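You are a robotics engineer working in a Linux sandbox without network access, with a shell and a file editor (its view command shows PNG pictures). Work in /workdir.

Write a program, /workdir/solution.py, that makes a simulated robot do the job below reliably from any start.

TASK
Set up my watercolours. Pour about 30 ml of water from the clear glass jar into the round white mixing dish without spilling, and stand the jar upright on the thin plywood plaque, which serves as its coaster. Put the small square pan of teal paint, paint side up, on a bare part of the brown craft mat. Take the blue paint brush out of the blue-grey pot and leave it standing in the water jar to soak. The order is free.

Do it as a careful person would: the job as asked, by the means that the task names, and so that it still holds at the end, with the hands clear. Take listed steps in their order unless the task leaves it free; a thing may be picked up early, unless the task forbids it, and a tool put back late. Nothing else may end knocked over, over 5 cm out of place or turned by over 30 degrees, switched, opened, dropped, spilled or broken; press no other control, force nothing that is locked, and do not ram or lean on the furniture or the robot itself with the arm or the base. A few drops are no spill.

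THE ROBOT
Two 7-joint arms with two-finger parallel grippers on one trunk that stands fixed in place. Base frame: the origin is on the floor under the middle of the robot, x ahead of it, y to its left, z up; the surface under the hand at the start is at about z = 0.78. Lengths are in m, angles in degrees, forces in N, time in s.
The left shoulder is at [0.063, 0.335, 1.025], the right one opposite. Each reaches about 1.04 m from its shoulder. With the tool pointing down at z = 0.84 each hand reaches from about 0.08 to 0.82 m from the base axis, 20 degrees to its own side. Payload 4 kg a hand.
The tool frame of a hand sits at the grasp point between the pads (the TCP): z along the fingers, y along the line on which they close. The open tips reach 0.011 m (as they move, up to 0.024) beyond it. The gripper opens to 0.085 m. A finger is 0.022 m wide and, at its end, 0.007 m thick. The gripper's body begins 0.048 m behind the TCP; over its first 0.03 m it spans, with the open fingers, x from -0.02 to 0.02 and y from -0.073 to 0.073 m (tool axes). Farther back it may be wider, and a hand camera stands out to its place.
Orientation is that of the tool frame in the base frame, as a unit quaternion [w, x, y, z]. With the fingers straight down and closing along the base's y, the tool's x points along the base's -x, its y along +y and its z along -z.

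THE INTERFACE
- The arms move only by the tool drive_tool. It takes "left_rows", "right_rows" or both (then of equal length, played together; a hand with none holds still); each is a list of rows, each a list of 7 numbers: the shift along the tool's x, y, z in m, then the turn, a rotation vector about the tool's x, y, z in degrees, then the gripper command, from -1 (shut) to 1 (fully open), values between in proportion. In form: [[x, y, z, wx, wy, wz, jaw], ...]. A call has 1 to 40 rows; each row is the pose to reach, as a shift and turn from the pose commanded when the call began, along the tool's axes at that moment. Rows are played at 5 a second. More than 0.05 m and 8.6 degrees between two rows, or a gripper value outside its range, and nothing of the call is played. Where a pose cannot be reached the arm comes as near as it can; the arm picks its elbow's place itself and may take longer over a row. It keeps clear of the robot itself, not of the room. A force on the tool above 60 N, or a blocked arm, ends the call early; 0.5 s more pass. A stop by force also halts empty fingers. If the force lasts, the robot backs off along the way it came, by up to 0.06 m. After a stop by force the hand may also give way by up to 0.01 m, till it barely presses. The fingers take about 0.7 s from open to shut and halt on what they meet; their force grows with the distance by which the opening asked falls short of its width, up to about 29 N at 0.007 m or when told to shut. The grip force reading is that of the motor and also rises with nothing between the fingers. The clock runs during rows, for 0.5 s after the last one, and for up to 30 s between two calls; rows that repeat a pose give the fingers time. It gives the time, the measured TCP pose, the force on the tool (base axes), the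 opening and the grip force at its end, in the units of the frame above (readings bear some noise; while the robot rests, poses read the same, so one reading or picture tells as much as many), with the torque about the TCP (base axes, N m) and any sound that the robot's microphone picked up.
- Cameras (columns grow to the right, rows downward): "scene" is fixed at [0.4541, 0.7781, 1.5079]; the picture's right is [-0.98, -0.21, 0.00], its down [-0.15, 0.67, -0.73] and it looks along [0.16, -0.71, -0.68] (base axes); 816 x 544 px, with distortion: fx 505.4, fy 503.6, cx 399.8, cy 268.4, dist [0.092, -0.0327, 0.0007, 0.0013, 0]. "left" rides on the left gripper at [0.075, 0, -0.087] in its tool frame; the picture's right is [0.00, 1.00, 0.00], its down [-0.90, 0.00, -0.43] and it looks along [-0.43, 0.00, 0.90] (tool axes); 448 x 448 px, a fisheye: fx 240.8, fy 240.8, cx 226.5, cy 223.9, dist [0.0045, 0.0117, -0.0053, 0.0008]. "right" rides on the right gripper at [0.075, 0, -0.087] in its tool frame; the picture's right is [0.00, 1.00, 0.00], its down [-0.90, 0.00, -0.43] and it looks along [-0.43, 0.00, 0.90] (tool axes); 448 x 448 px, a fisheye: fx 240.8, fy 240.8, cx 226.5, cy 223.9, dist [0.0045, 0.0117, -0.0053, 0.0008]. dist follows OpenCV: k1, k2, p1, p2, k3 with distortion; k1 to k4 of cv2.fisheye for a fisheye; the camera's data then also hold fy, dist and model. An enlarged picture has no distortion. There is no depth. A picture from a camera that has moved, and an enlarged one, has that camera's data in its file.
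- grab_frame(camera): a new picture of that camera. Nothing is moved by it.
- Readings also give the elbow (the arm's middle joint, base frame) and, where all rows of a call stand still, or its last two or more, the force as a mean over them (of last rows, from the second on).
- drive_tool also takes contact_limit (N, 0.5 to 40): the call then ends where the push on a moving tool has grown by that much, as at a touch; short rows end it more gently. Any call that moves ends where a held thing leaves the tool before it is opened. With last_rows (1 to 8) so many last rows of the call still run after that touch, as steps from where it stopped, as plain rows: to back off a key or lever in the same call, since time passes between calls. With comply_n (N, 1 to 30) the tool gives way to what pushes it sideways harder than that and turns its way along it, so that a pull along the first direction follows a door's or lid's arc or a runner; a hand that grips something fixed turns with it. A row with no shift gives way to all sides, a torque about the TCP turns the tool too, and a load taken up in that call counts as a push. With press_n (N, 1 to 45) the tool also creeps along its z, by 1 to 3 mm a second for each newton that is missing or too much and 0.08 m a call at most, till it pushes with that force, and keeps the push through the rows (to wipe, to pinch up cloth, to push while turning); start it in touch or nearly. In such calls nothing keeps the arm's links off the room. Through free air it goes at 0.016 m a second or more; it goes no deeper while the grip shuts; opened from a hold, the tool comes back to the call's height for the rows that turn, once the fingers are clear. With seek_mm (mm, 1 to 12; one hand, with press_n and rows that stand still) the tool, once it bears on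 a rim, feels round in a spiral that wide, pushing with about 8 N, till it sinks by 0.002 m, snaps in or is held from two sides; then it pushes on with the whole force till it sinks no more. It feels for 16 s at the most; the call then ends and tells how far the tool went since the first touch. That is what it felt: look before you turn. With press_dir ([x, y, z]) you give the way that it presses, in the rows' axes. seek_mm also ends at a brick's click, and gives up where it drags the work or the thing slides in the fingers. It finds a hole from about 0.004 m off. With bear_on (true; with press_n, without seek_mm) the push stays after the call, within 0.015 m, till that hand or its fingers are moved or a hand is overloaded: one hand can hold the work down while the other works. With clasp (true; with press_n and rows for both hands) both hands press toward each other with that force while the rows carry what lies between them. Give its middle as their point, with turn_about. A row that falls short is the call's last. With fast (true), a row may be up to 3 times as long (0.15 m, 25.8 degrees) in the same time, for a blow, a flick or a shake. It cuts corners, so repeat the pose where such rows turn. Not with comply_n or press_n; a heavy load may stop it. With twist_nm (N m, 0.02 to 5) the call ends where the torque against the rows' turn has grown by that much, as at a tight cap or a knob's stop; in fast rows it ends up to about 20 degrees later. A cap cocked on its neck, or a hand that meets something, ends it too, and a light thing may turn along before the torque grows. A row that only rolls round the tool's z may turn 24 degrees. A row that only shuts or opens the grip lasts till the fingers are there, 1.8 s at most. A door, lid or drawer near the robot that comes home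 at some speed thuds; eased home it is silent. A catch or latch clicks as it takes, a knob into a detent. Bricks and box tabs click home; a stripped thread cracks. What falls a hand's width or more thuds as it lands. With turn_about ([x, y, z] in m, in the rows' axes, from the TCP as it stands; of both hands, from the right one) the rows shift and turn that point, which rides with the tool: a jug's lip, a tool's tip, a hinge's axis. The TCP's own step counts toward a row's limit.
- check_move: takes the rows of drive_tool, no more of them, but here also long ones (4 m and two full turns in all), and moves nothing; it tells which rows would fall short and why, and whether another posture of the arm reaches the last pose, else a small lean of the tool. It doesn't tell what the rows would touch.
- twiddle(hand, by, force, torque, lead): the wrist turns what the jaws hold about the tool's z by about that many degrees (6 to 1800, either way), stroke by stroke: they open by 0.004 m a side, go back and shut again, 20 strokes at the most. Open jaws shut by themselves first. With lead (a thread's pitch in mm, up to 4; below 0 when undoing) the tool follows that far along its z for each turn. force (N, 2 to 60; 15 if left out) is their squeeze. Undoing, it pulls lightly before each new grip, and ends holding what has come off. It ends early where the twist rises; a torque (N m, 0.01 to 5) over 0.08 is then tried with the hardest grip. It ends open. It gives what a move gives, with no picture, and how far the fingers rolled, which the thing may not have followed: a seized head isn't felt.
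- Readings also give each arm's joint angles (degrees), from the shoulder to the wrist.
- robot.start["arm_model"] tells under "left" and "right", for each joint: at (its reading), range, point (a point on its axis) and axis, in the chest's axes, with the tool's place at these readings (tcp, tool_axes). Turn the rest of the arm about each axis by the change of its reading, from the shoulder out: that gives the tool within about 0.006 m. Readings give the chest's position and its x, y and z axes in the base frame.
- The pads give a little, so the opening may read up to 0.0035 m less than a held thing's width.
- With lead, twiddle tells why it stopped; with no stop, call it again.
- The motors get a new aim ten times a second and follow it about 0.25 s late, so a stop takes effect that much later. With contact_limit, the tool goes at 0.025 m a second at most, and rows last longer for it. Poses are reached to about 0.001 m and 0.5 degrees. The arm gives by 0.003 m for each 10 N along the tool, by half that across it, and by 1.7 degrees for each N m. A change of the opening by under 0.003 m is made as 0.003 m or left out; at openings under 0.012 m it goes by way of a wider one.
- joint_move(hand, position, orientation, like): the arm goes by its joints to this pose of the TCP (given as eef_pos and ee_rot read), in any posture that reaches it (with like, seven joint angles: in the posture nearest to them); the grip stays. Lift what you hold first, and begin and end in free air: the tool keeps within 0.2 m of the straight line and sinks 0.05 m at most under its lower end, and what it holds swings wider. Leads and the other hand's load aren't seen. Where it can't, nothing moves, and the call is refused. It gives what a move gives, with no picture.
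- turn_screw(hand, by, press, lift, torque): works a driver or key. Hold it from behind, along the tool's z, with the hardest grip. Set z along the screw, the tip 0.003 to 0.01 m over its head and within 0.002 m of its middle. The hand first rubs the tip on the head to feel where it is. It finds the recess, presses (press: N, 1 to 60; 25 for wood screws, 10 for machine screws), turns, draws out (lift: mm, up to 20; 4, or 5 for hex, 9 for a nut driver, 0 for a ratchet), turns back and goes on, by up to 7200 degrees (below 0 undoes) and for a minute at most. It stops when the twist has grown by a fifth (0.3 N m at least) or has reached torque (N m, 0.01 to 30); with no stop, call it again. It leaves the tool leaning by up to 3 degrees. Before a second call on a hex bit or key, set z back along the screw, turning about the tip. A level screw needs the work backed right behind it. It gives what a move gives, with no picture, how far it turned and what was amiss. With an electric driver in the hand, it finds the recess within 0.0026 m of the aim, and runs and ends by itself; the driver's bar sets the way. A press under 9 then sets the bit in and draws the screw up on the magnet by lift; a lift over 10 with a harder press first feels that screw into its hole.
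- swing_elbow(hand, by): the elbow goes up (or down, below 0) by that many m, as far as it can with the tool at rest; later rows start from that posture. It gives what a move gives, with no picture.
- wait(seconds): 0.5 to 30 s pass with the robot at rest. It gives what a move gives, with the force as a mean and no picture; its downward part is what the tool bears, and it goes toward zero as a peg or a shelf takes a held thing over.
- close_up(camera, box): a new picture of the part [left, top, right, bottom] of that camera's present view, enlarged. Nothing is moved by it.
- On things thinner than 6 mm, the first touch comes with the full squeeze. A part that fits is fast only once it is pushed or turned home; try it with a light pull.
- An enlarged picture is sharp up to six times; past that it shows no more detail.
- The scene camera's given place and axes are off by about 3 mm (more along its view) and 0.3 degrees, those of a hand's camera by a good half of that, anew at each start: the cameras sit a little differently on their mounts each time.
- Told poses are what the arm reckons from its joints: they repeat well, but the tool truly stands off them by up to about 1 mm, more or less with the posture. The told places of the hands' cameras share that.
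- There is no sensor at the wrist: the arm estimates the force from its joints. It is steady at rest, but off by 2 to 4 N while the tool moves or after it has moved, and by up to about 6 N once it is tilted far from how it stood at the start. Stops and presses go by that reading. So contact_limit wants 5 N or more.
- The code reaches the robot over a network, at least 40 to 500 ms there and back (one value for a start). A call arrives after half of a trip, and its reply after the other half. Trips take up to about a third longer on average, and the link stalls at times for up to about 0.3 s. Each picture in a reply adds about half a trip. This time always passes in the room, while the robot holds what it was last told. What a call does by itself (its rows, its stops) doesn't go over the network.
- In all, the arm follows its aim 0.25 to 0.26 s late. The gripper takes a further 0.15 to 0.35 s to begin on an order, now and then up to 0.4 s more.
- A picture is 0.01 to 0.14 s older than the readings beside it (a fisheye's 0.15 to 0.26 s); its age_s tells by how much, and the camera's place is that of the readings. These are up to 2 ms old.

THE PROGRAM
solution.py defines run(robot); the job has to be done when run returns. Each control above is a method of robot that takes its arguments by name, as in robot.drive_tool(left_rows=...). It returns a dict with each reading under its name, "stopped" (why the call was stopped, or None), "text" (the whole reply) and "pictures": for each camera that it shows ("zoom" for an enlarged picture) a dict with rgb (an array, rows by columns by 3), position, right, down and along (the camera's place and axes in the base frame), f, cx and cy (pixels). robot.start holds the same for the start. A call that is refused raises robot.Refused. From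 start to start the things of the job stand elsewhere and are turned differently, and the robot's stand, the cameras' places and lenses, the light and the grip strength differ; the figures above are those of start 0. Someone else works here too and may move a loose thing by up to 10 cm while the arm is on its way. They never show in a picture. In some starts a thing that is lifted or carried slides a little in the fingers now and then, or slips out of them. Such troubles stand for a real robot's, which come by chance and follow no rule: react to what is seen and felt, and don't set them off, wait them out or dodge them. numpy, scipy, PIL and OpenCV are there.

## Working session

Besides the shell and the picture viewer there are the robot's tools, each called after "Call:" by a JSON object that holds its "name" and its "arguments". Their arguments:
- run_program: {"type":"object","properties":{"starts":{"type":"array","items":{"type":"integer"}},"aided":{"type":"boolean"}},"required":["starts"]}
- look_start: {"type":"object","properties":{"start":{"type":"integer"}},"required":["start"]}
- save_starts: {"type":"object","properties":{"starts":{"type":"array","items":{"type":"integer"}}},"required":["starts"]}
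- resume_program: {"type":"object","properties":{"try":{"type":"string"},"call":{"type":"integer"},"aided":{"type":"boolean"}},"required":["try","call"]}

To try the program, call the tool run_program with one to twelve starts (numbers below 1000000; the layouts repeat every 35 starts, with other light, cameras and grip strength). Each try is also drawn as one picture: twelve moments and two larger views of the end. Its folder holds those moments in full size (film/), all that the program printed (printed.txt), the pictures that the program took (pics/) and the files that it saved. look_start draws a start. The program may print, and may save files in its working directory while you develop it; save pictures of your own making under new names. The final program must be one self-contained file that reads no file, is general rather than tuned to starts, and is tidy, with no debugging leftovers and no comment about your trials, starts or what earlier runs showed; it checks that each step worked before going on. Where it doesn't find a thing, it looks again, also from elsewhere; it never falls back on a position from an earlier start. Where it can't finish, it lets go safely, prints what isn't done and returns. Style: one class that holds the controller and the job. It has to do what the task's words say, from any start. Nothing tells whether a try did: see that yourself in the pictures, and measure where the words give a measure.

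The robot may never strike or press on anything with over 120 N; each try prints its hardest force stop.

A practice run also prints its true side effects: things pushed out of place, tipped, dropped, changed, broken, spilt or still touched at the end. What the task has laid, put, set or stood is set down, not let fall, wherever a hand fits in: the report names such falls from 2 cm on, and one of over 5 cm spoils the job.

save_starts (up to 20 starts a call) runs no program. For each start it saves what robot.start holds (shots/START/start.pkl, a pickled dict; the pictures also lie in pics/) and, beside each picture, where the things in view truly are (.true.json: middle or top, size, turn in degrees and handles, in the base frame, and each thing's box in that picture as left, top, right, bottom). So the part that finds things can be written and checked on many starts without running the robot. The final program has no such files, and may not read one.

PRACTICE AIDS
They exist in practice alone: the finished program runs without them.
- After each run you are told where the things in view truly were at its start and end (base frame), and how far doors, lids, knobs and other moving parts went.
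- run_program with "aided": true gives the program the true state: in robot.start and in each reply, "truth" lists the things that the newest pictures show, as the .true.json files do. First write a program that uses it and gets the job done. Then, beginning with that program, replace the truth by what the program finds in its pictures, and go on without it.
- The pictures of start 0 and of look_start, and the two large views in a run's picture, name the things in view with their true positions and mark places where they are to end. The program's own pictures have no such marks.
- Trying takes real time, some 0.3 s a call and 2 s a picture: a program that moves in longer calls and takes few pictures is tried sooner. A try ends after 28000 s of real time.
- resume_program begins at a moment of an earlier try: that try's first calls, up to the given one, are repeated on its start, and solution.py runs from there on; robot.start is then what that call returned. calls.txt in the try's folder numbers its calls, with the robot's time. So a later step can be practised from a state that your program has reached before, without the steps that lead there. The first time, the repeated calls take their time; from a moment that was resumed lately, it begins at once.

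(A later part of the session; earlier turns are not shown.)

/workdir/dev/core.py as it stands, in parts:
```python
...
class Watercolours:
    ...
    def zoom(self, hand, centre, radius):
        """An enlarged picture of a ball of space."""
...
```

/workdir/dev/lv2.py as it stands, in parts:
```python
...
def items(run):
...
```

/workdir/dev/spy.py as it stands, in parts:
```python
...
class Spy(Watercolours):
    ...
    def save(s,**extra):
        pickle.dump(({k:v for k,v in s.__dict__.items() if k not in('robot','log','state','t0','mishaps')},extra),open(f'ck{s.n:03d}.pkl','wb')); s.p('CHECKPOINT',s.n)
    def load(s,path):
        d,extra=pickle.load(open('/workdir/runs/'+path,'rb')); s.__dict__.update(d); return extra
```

View /tmp/ends0.png

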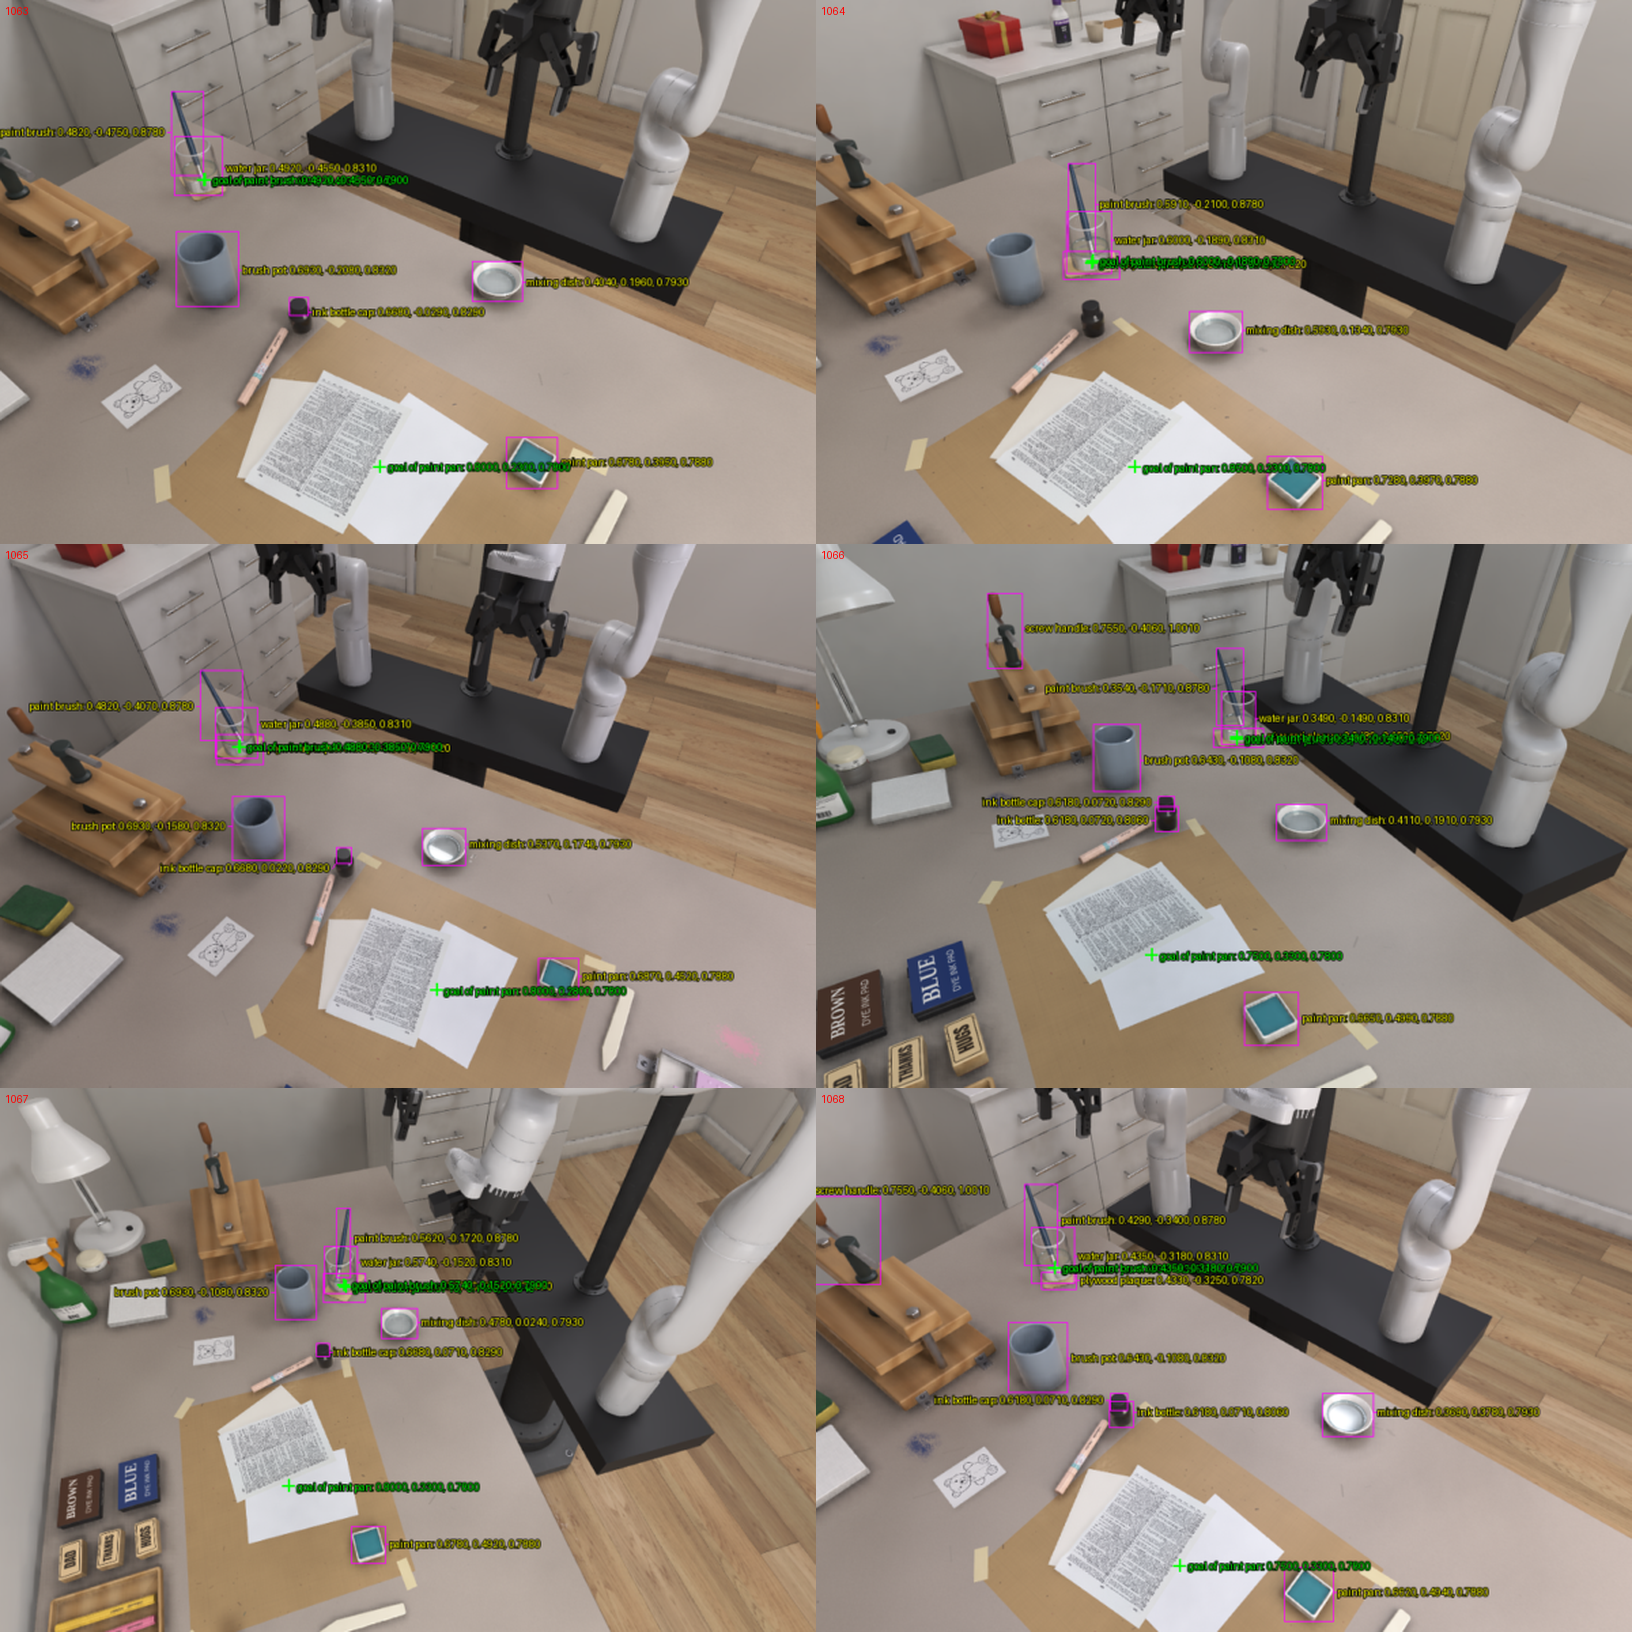

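View /tmp/ends1.png

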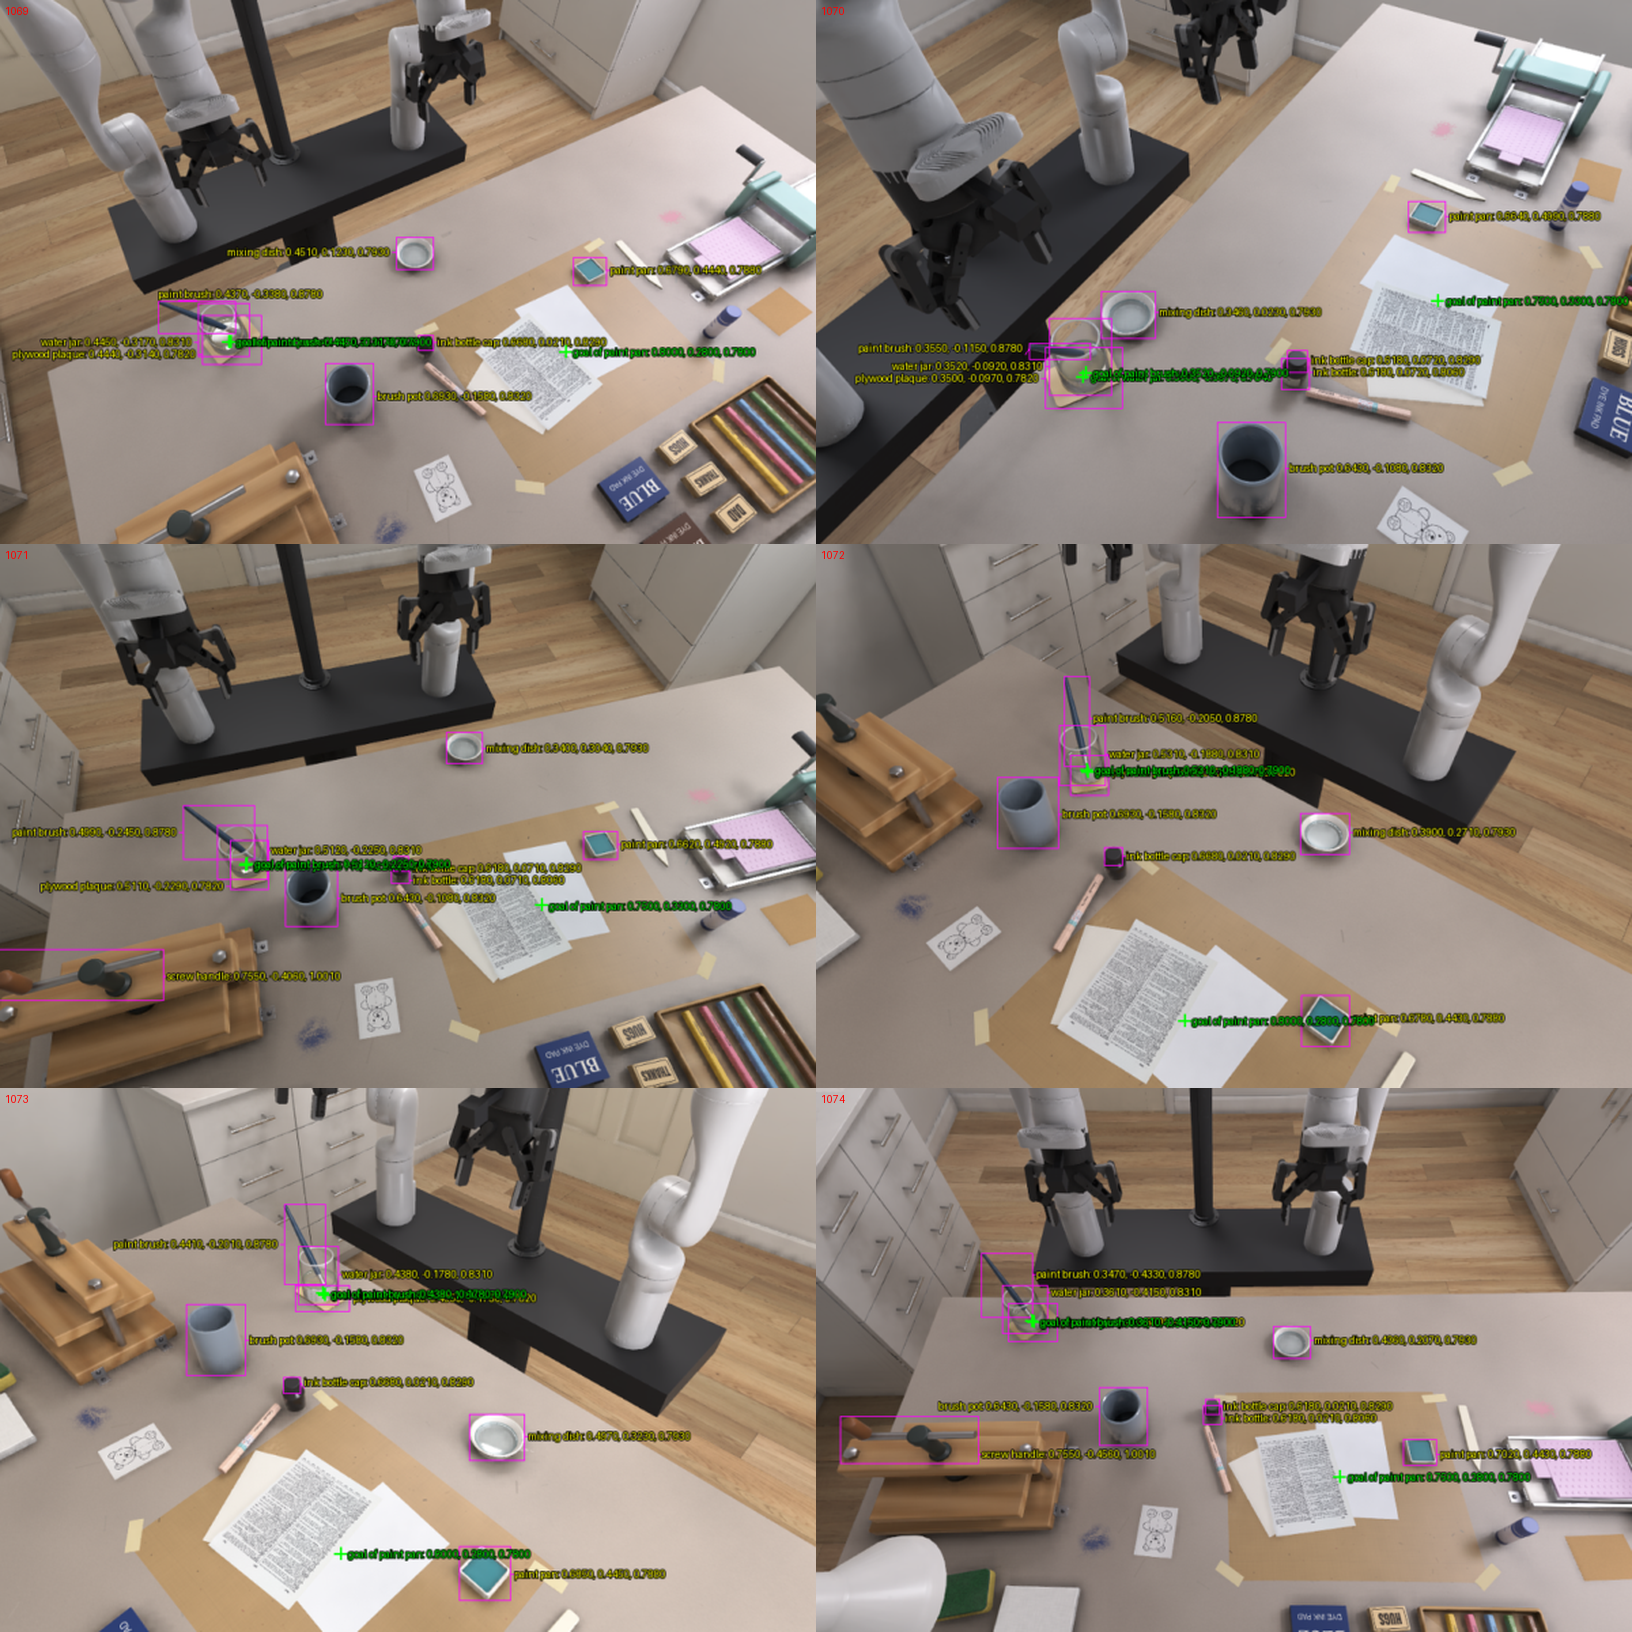

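```bash
cd /workdir && ls runs/035_start1065/film runs/035_start1065/pics | tail -n 70 && python3 - <<'E'
from PIL import Image
import glob
f=sorted(glob.glob('runs/035_start1065/film/*'))
ims=[Image.open(x).convert('RGB') for x in f]
print(ims[0].size)
W,H=ims[0].size
out=Image.new('RGB',(4*400,3*300))
for i,a in enumerate(ims):
    cx,cy=int(W*450/816),int(H*305/544)
    w=int(W*60/816)
    out.paste(a.crop((cx-w,cy-w*3//4,cx+w,cy+w*3//4)).resize((400,300),Image.LANCZOS),((i%4)*400,(i//4)*300))
out.save('/tmp/z1065.png')
E
```

```text
073_zoom.json
073_zoom.png
074_left.json
074_left.png
077_zoom.json
077_zoom.png
078_left.json
078_left.png
083_zoom.json
083_zoom.png
084_left.json
084_left.png
085_right.json
085_right.png
090_zoom.json
090_zoom.png
093_zoom.json
093_zoom.png
095_zoom.json
095_zoom.png
097_left.json
097_left.png
098_right.json
098_right.png
101_zoom.json
101_zoom.png
111_left.json
111_left.png
112_right.json
112_right.png
113_zoom.json
113_zoom.png
114_zoom.json
114_zoom.png
115_zoom.json
115_zoom.png
116_zoom.json
116_zoom.png
121_left.json
121_left.png
122_right.json
122_right.png
123_zoom.json
123_zoom.png
124_zoom.json
124_zoom.png
130_zoom.json
130_zoom.png
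131_zoom.json
131_zoom.png
136_zoom.json
136_zoom.png
137_zoom.json
137_zoom.png
138_left.json
138_left.png
139_right.json
139_right.png
149_left.json
149_left.png
150_right.json
150_right.png
151_zoom.json
151_zoom.png
152_zoom.json
152_zoom.png
153_zoom.json
153_zoom.png
154_zoom.json
154_zoom.png
(640, 400)
```

View /tmp/z1065.png

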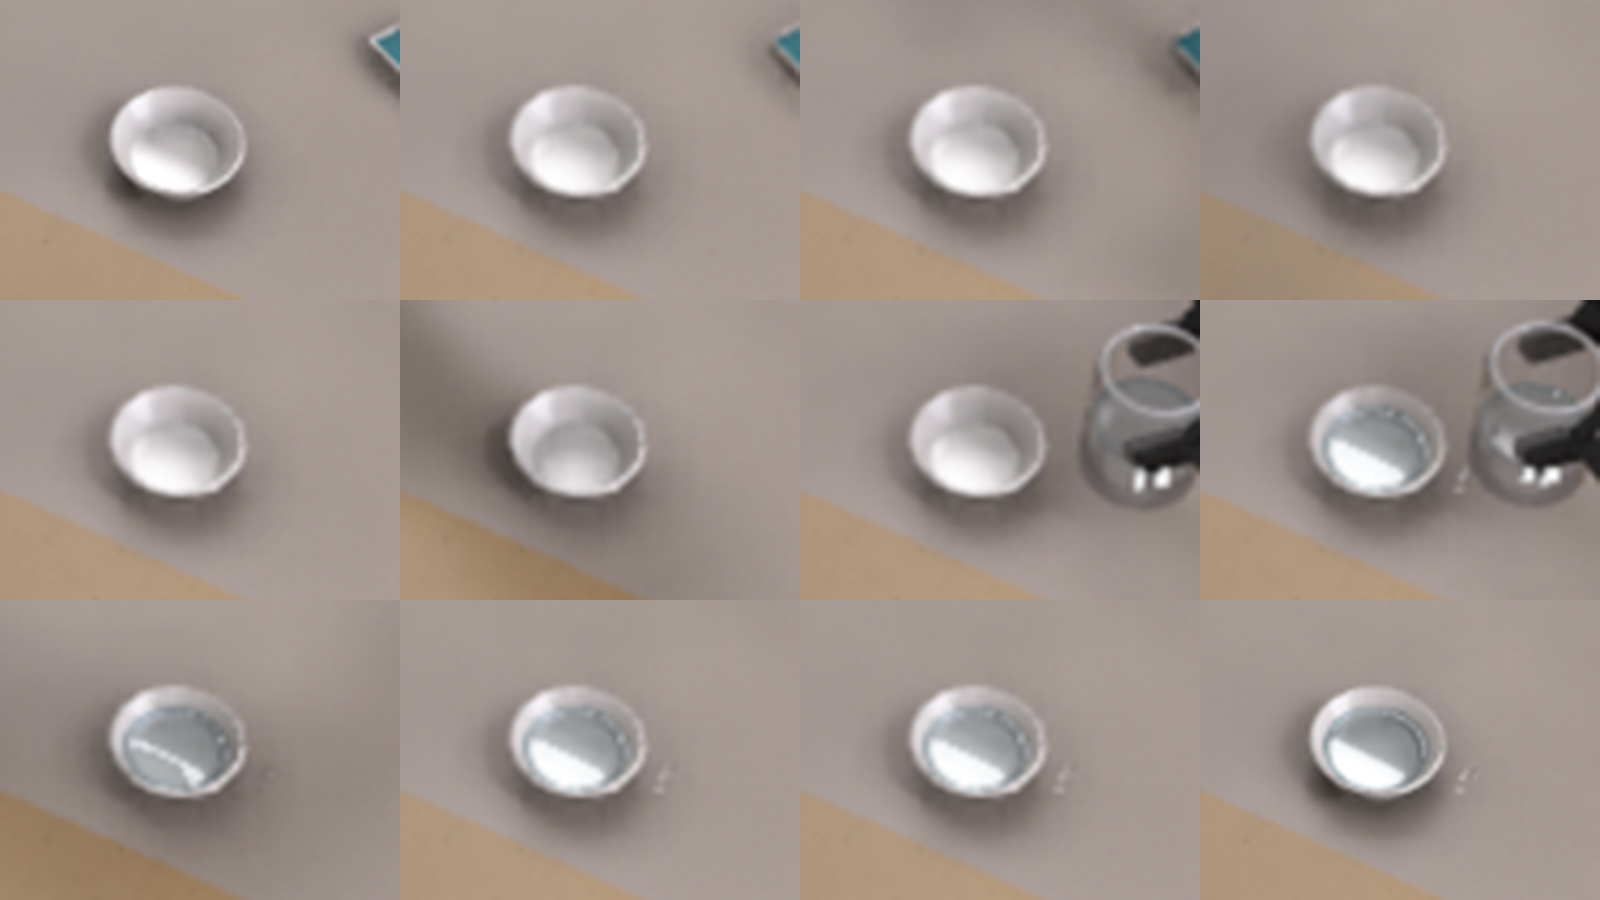

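```bash
cd /workdir && python3 - <<'E'
from PIL import Image, ImageDraw
import glob, json, numpy as np, cv2
dish={1063:(.404,.196),1064:(.593,.134),1065:(.537,.174),1066:(.411,.191),1067:(.478,.024),1068:(.369,.378),1069:(.451,.123),1070:(.346,.023),1071:(.340,.304),1072:(.390,.271),1073:(.497,.323),1074:(.436,.207)}
j=json.load(open(sorted(glob.glob('runs/035_start1065/pics/*zoom.json'))[-1])); print(j)
out=Image.new('RGB',(1600,1200))
for i,(s,(x,y)) in enumerate(dish.items()):
    fs=sorted(glob.glob(f'runs/035_start{s}/pics/*.json'))
    g=np.linspace(-.09,.09,400)
    X,Y=np.meshgrid(g,g)
    P=np.stack([x-Y,y-X,np.full_like(X,.78)],-1)
    best=None
    for f in fs[int(len(fs)*.62):]:
        c=json.load(open(f))
        if 'position' not in c: continue
        R=np.array([c['right'],c['down'],c['along']]);Q=(P-np.array(c['position']))@R.T
        if (Q[...,2]<=0.02).any(): continue
        im=cv2.imread(f[:-5]+'.png')
        if im is None: continue
        if 'zoom' in f:
            u=c['cx']+c['f']*Q[...,0]/Q[...,2];v=c['cy']+c.get('fy',c['f'])*Q[...,1]/Q[...,2]
        else: continue
        ins=((u>=0)&(v>=0)&(u<im.shape[1])&(v<im.shape[0])).mean()
        if ins<.5: continue
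        sc=ins/np.linalg.norm(np.array(c['position'])-[x,y,.78])
        if best is None or sc>best[0]: best=(sc,f,cv2.remap(im,u.astype('f4'),v.astype('f4'),cv2.INTER_LINEAR))
    if best:
        a=Image.fromarray(best[2][...,::-1]);ImageDraw.Draw(a).text((4,4),best[1][13:],fill=(255,0,0))
        out.paste(a,((i%4)*400,(i//4)*400))
out.save('/tmp/drops.png')
E
```

```text
{'position': [0.4705, -0.198, 1.2634], 'right': [0.0036, -1.0, 0.0019], 'down': [-0.9832, -0.0032, 0.1826], 'along': [-0.1826, -0.0025, -0.9832], 'f': 471.6, 'cx': 311.1, 'cy': 678.8, 'age_s': 0.191}
```

View /tmp/drops.png

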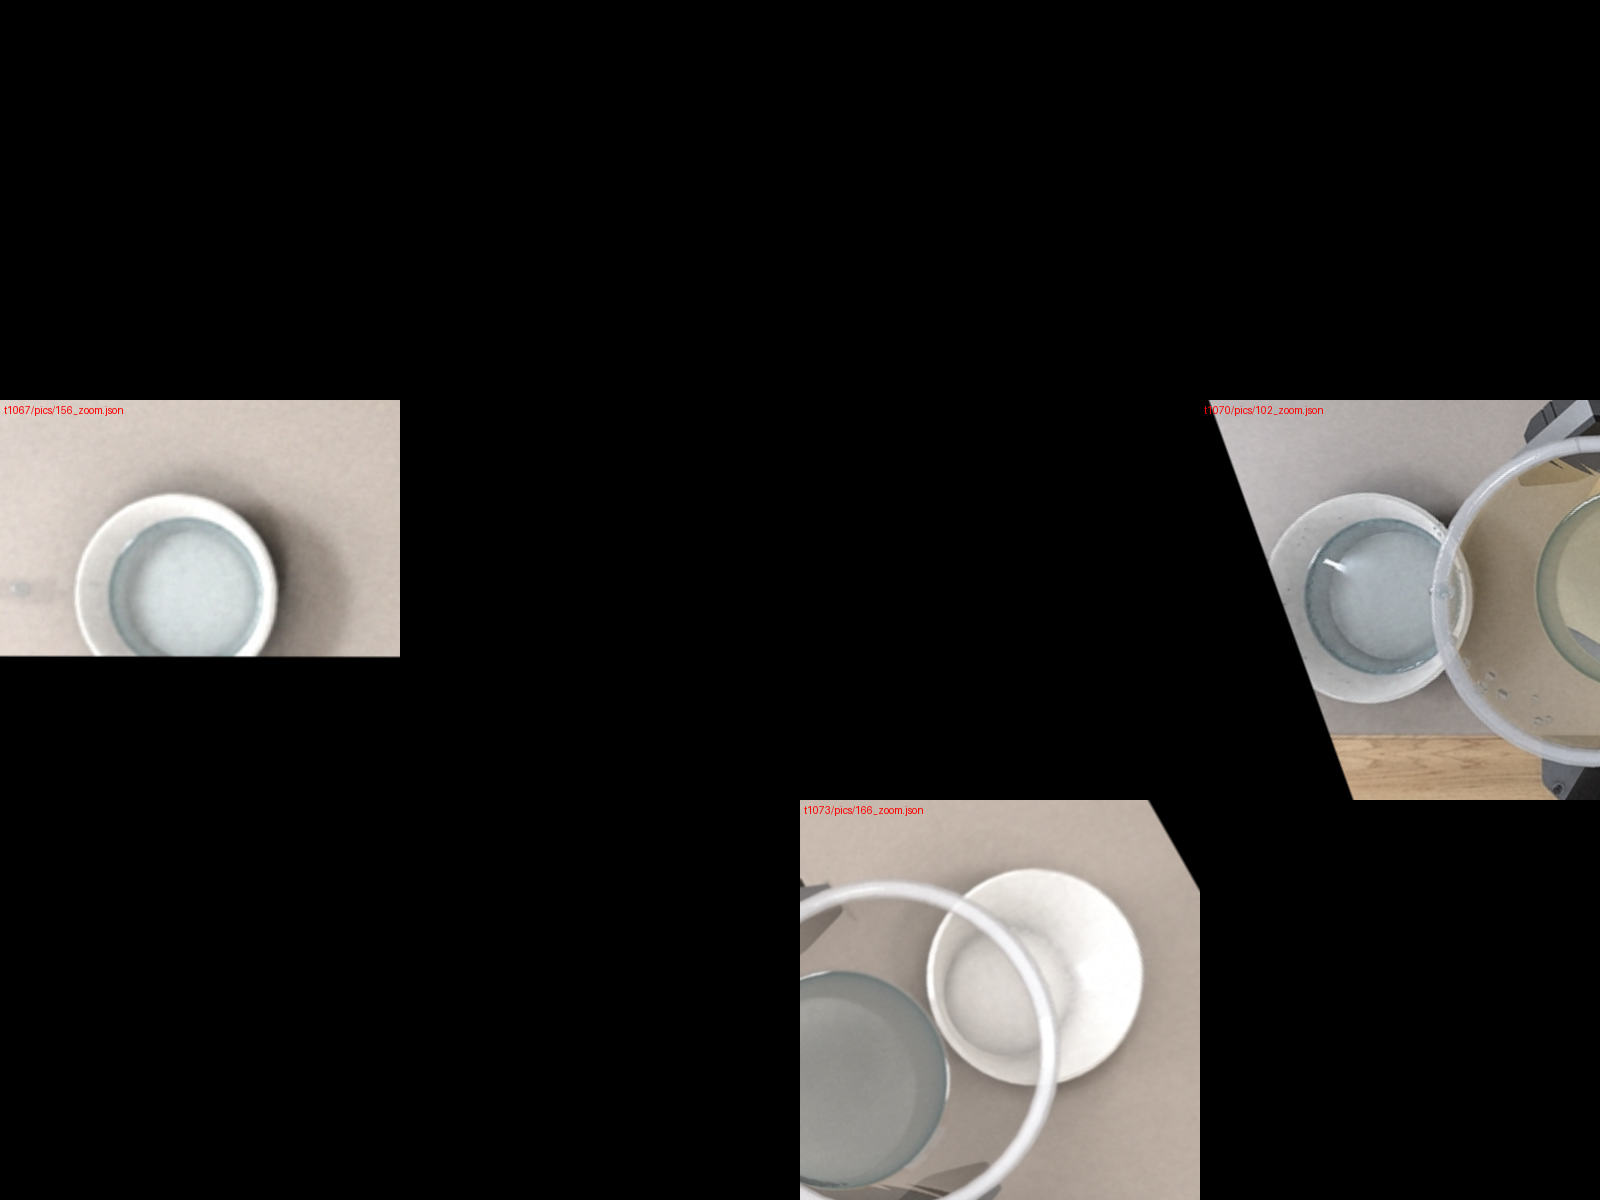

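```bash
cd /workdir && python3 - <<'E'
from PIL import Image, ImageDraw
import glob
px={1063:(497,281),1064:(399,331),1065:(444,302),1066:(485,277),1067:(399,234),1068:(531,326),1069:(414,253),1070:(312,314),1071:(464,204),1072:(508,289),1073:(497,348),1074:(475,254)}
out=Image.new('RGB',(1600,1680))
for i,(s,(u,v)) in enumerate(px.items()):
    f=sorted(glob.glob(f'runs/035_start{s}/film/*'))
    for k,x in enumerate((f[0],f[-1])):
        a=Image.open(x).convert('RGB')
        cx,cy=20+u*600/816,v*400/544
        b=a.crop((int(cx-60),int(cy-42),int(cx+60),int(cy+42))).resize((400,280),Image.LANCZOS)
        ImageDraw.Draw(b).text((4,4),f'{s} {"start" if k==0 else "end"}',fill=(255,0,0))
        out.paste(b,((i%2)*800+k*400,(i//2)*280))
out.save('/tmp/drops2.png')
E
```

```text
(no output)
```

View /tmp/drops2.png

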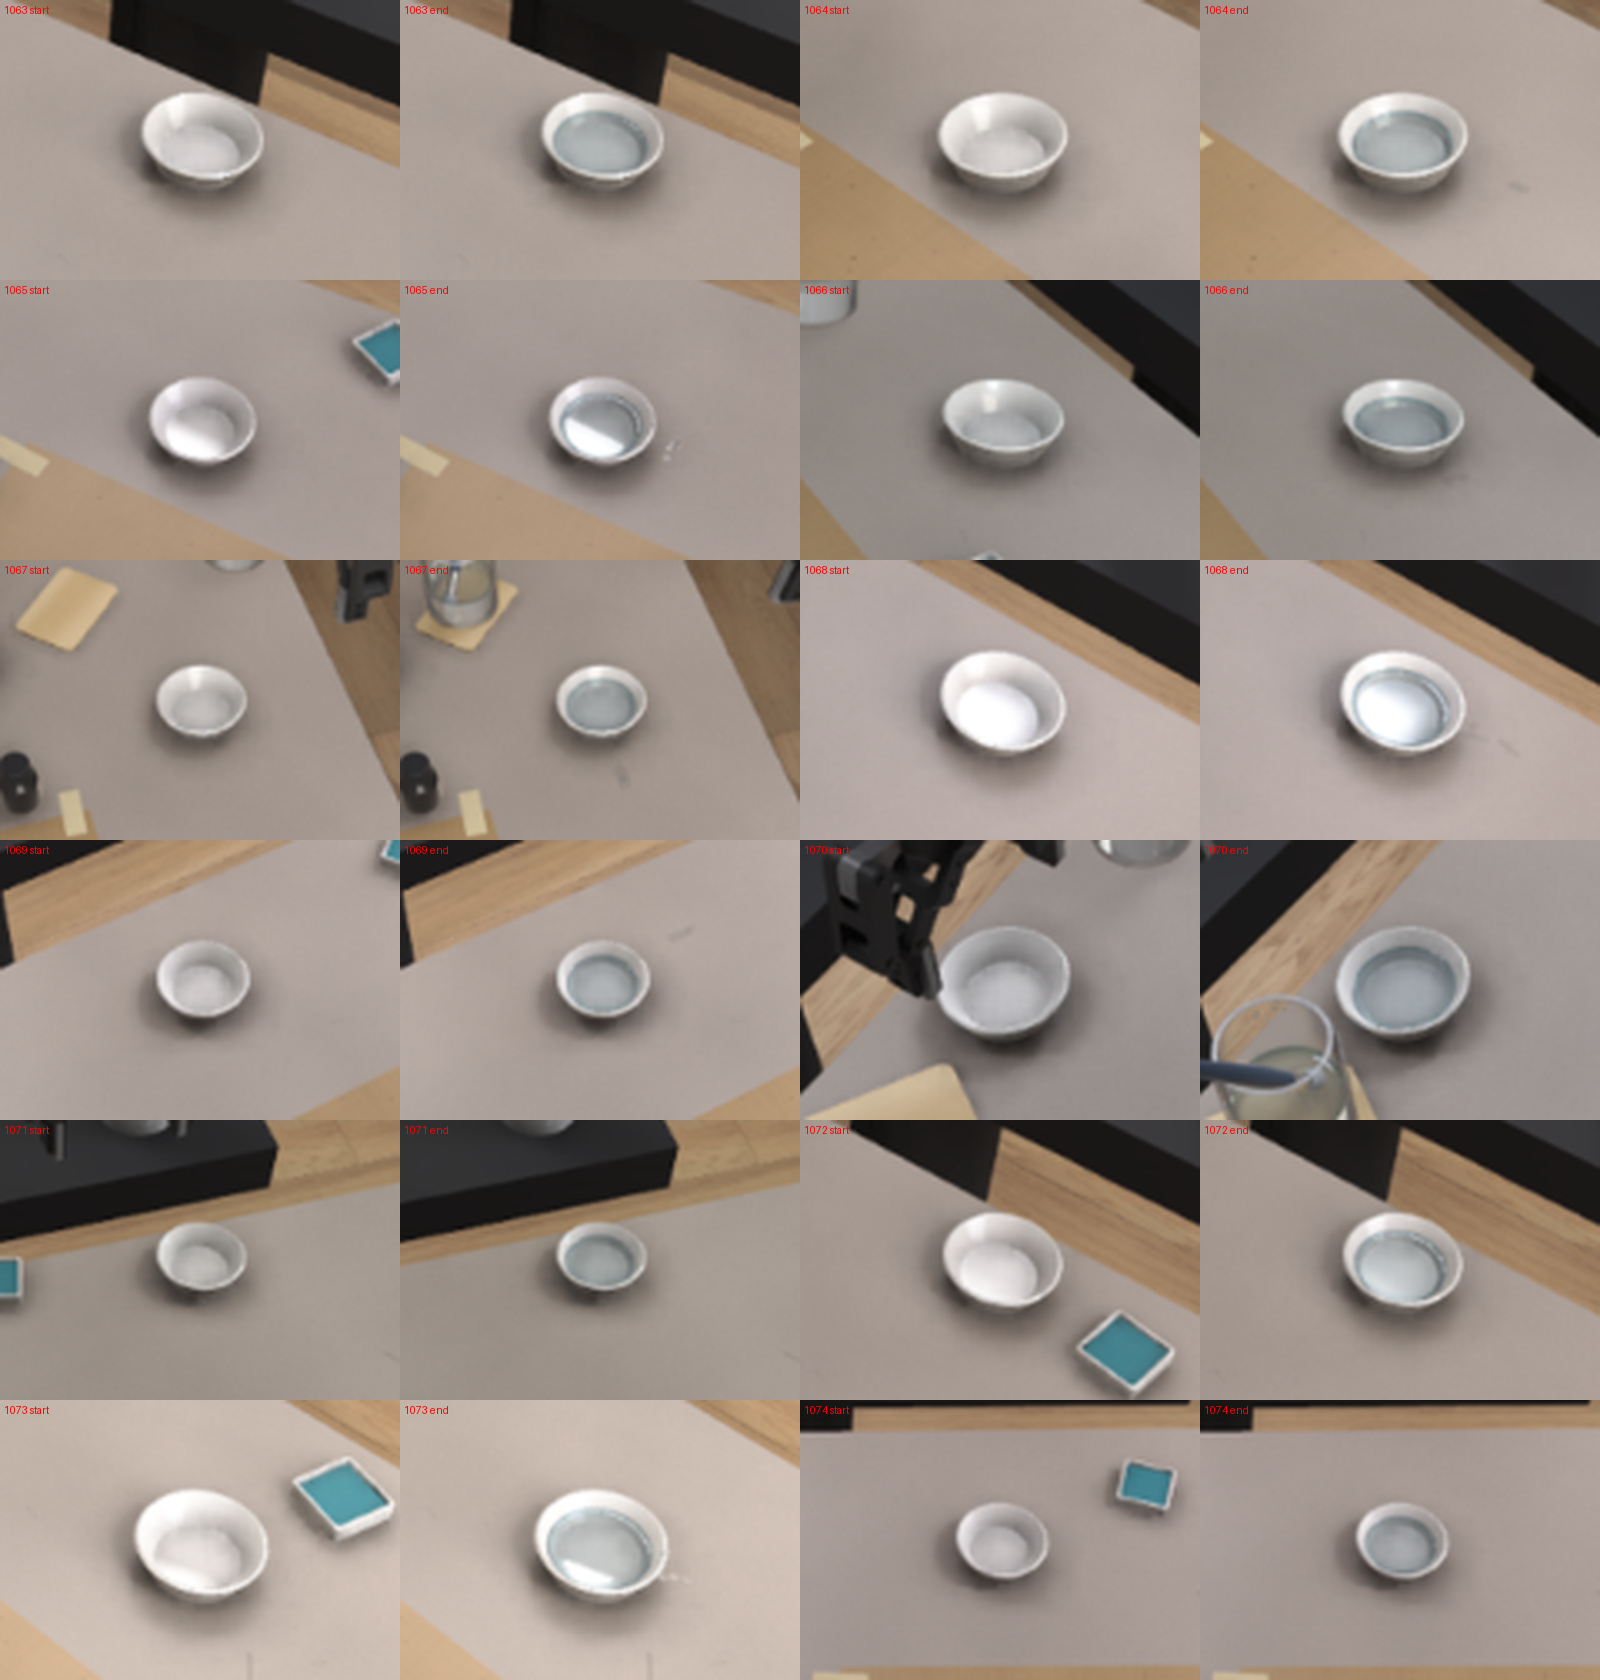

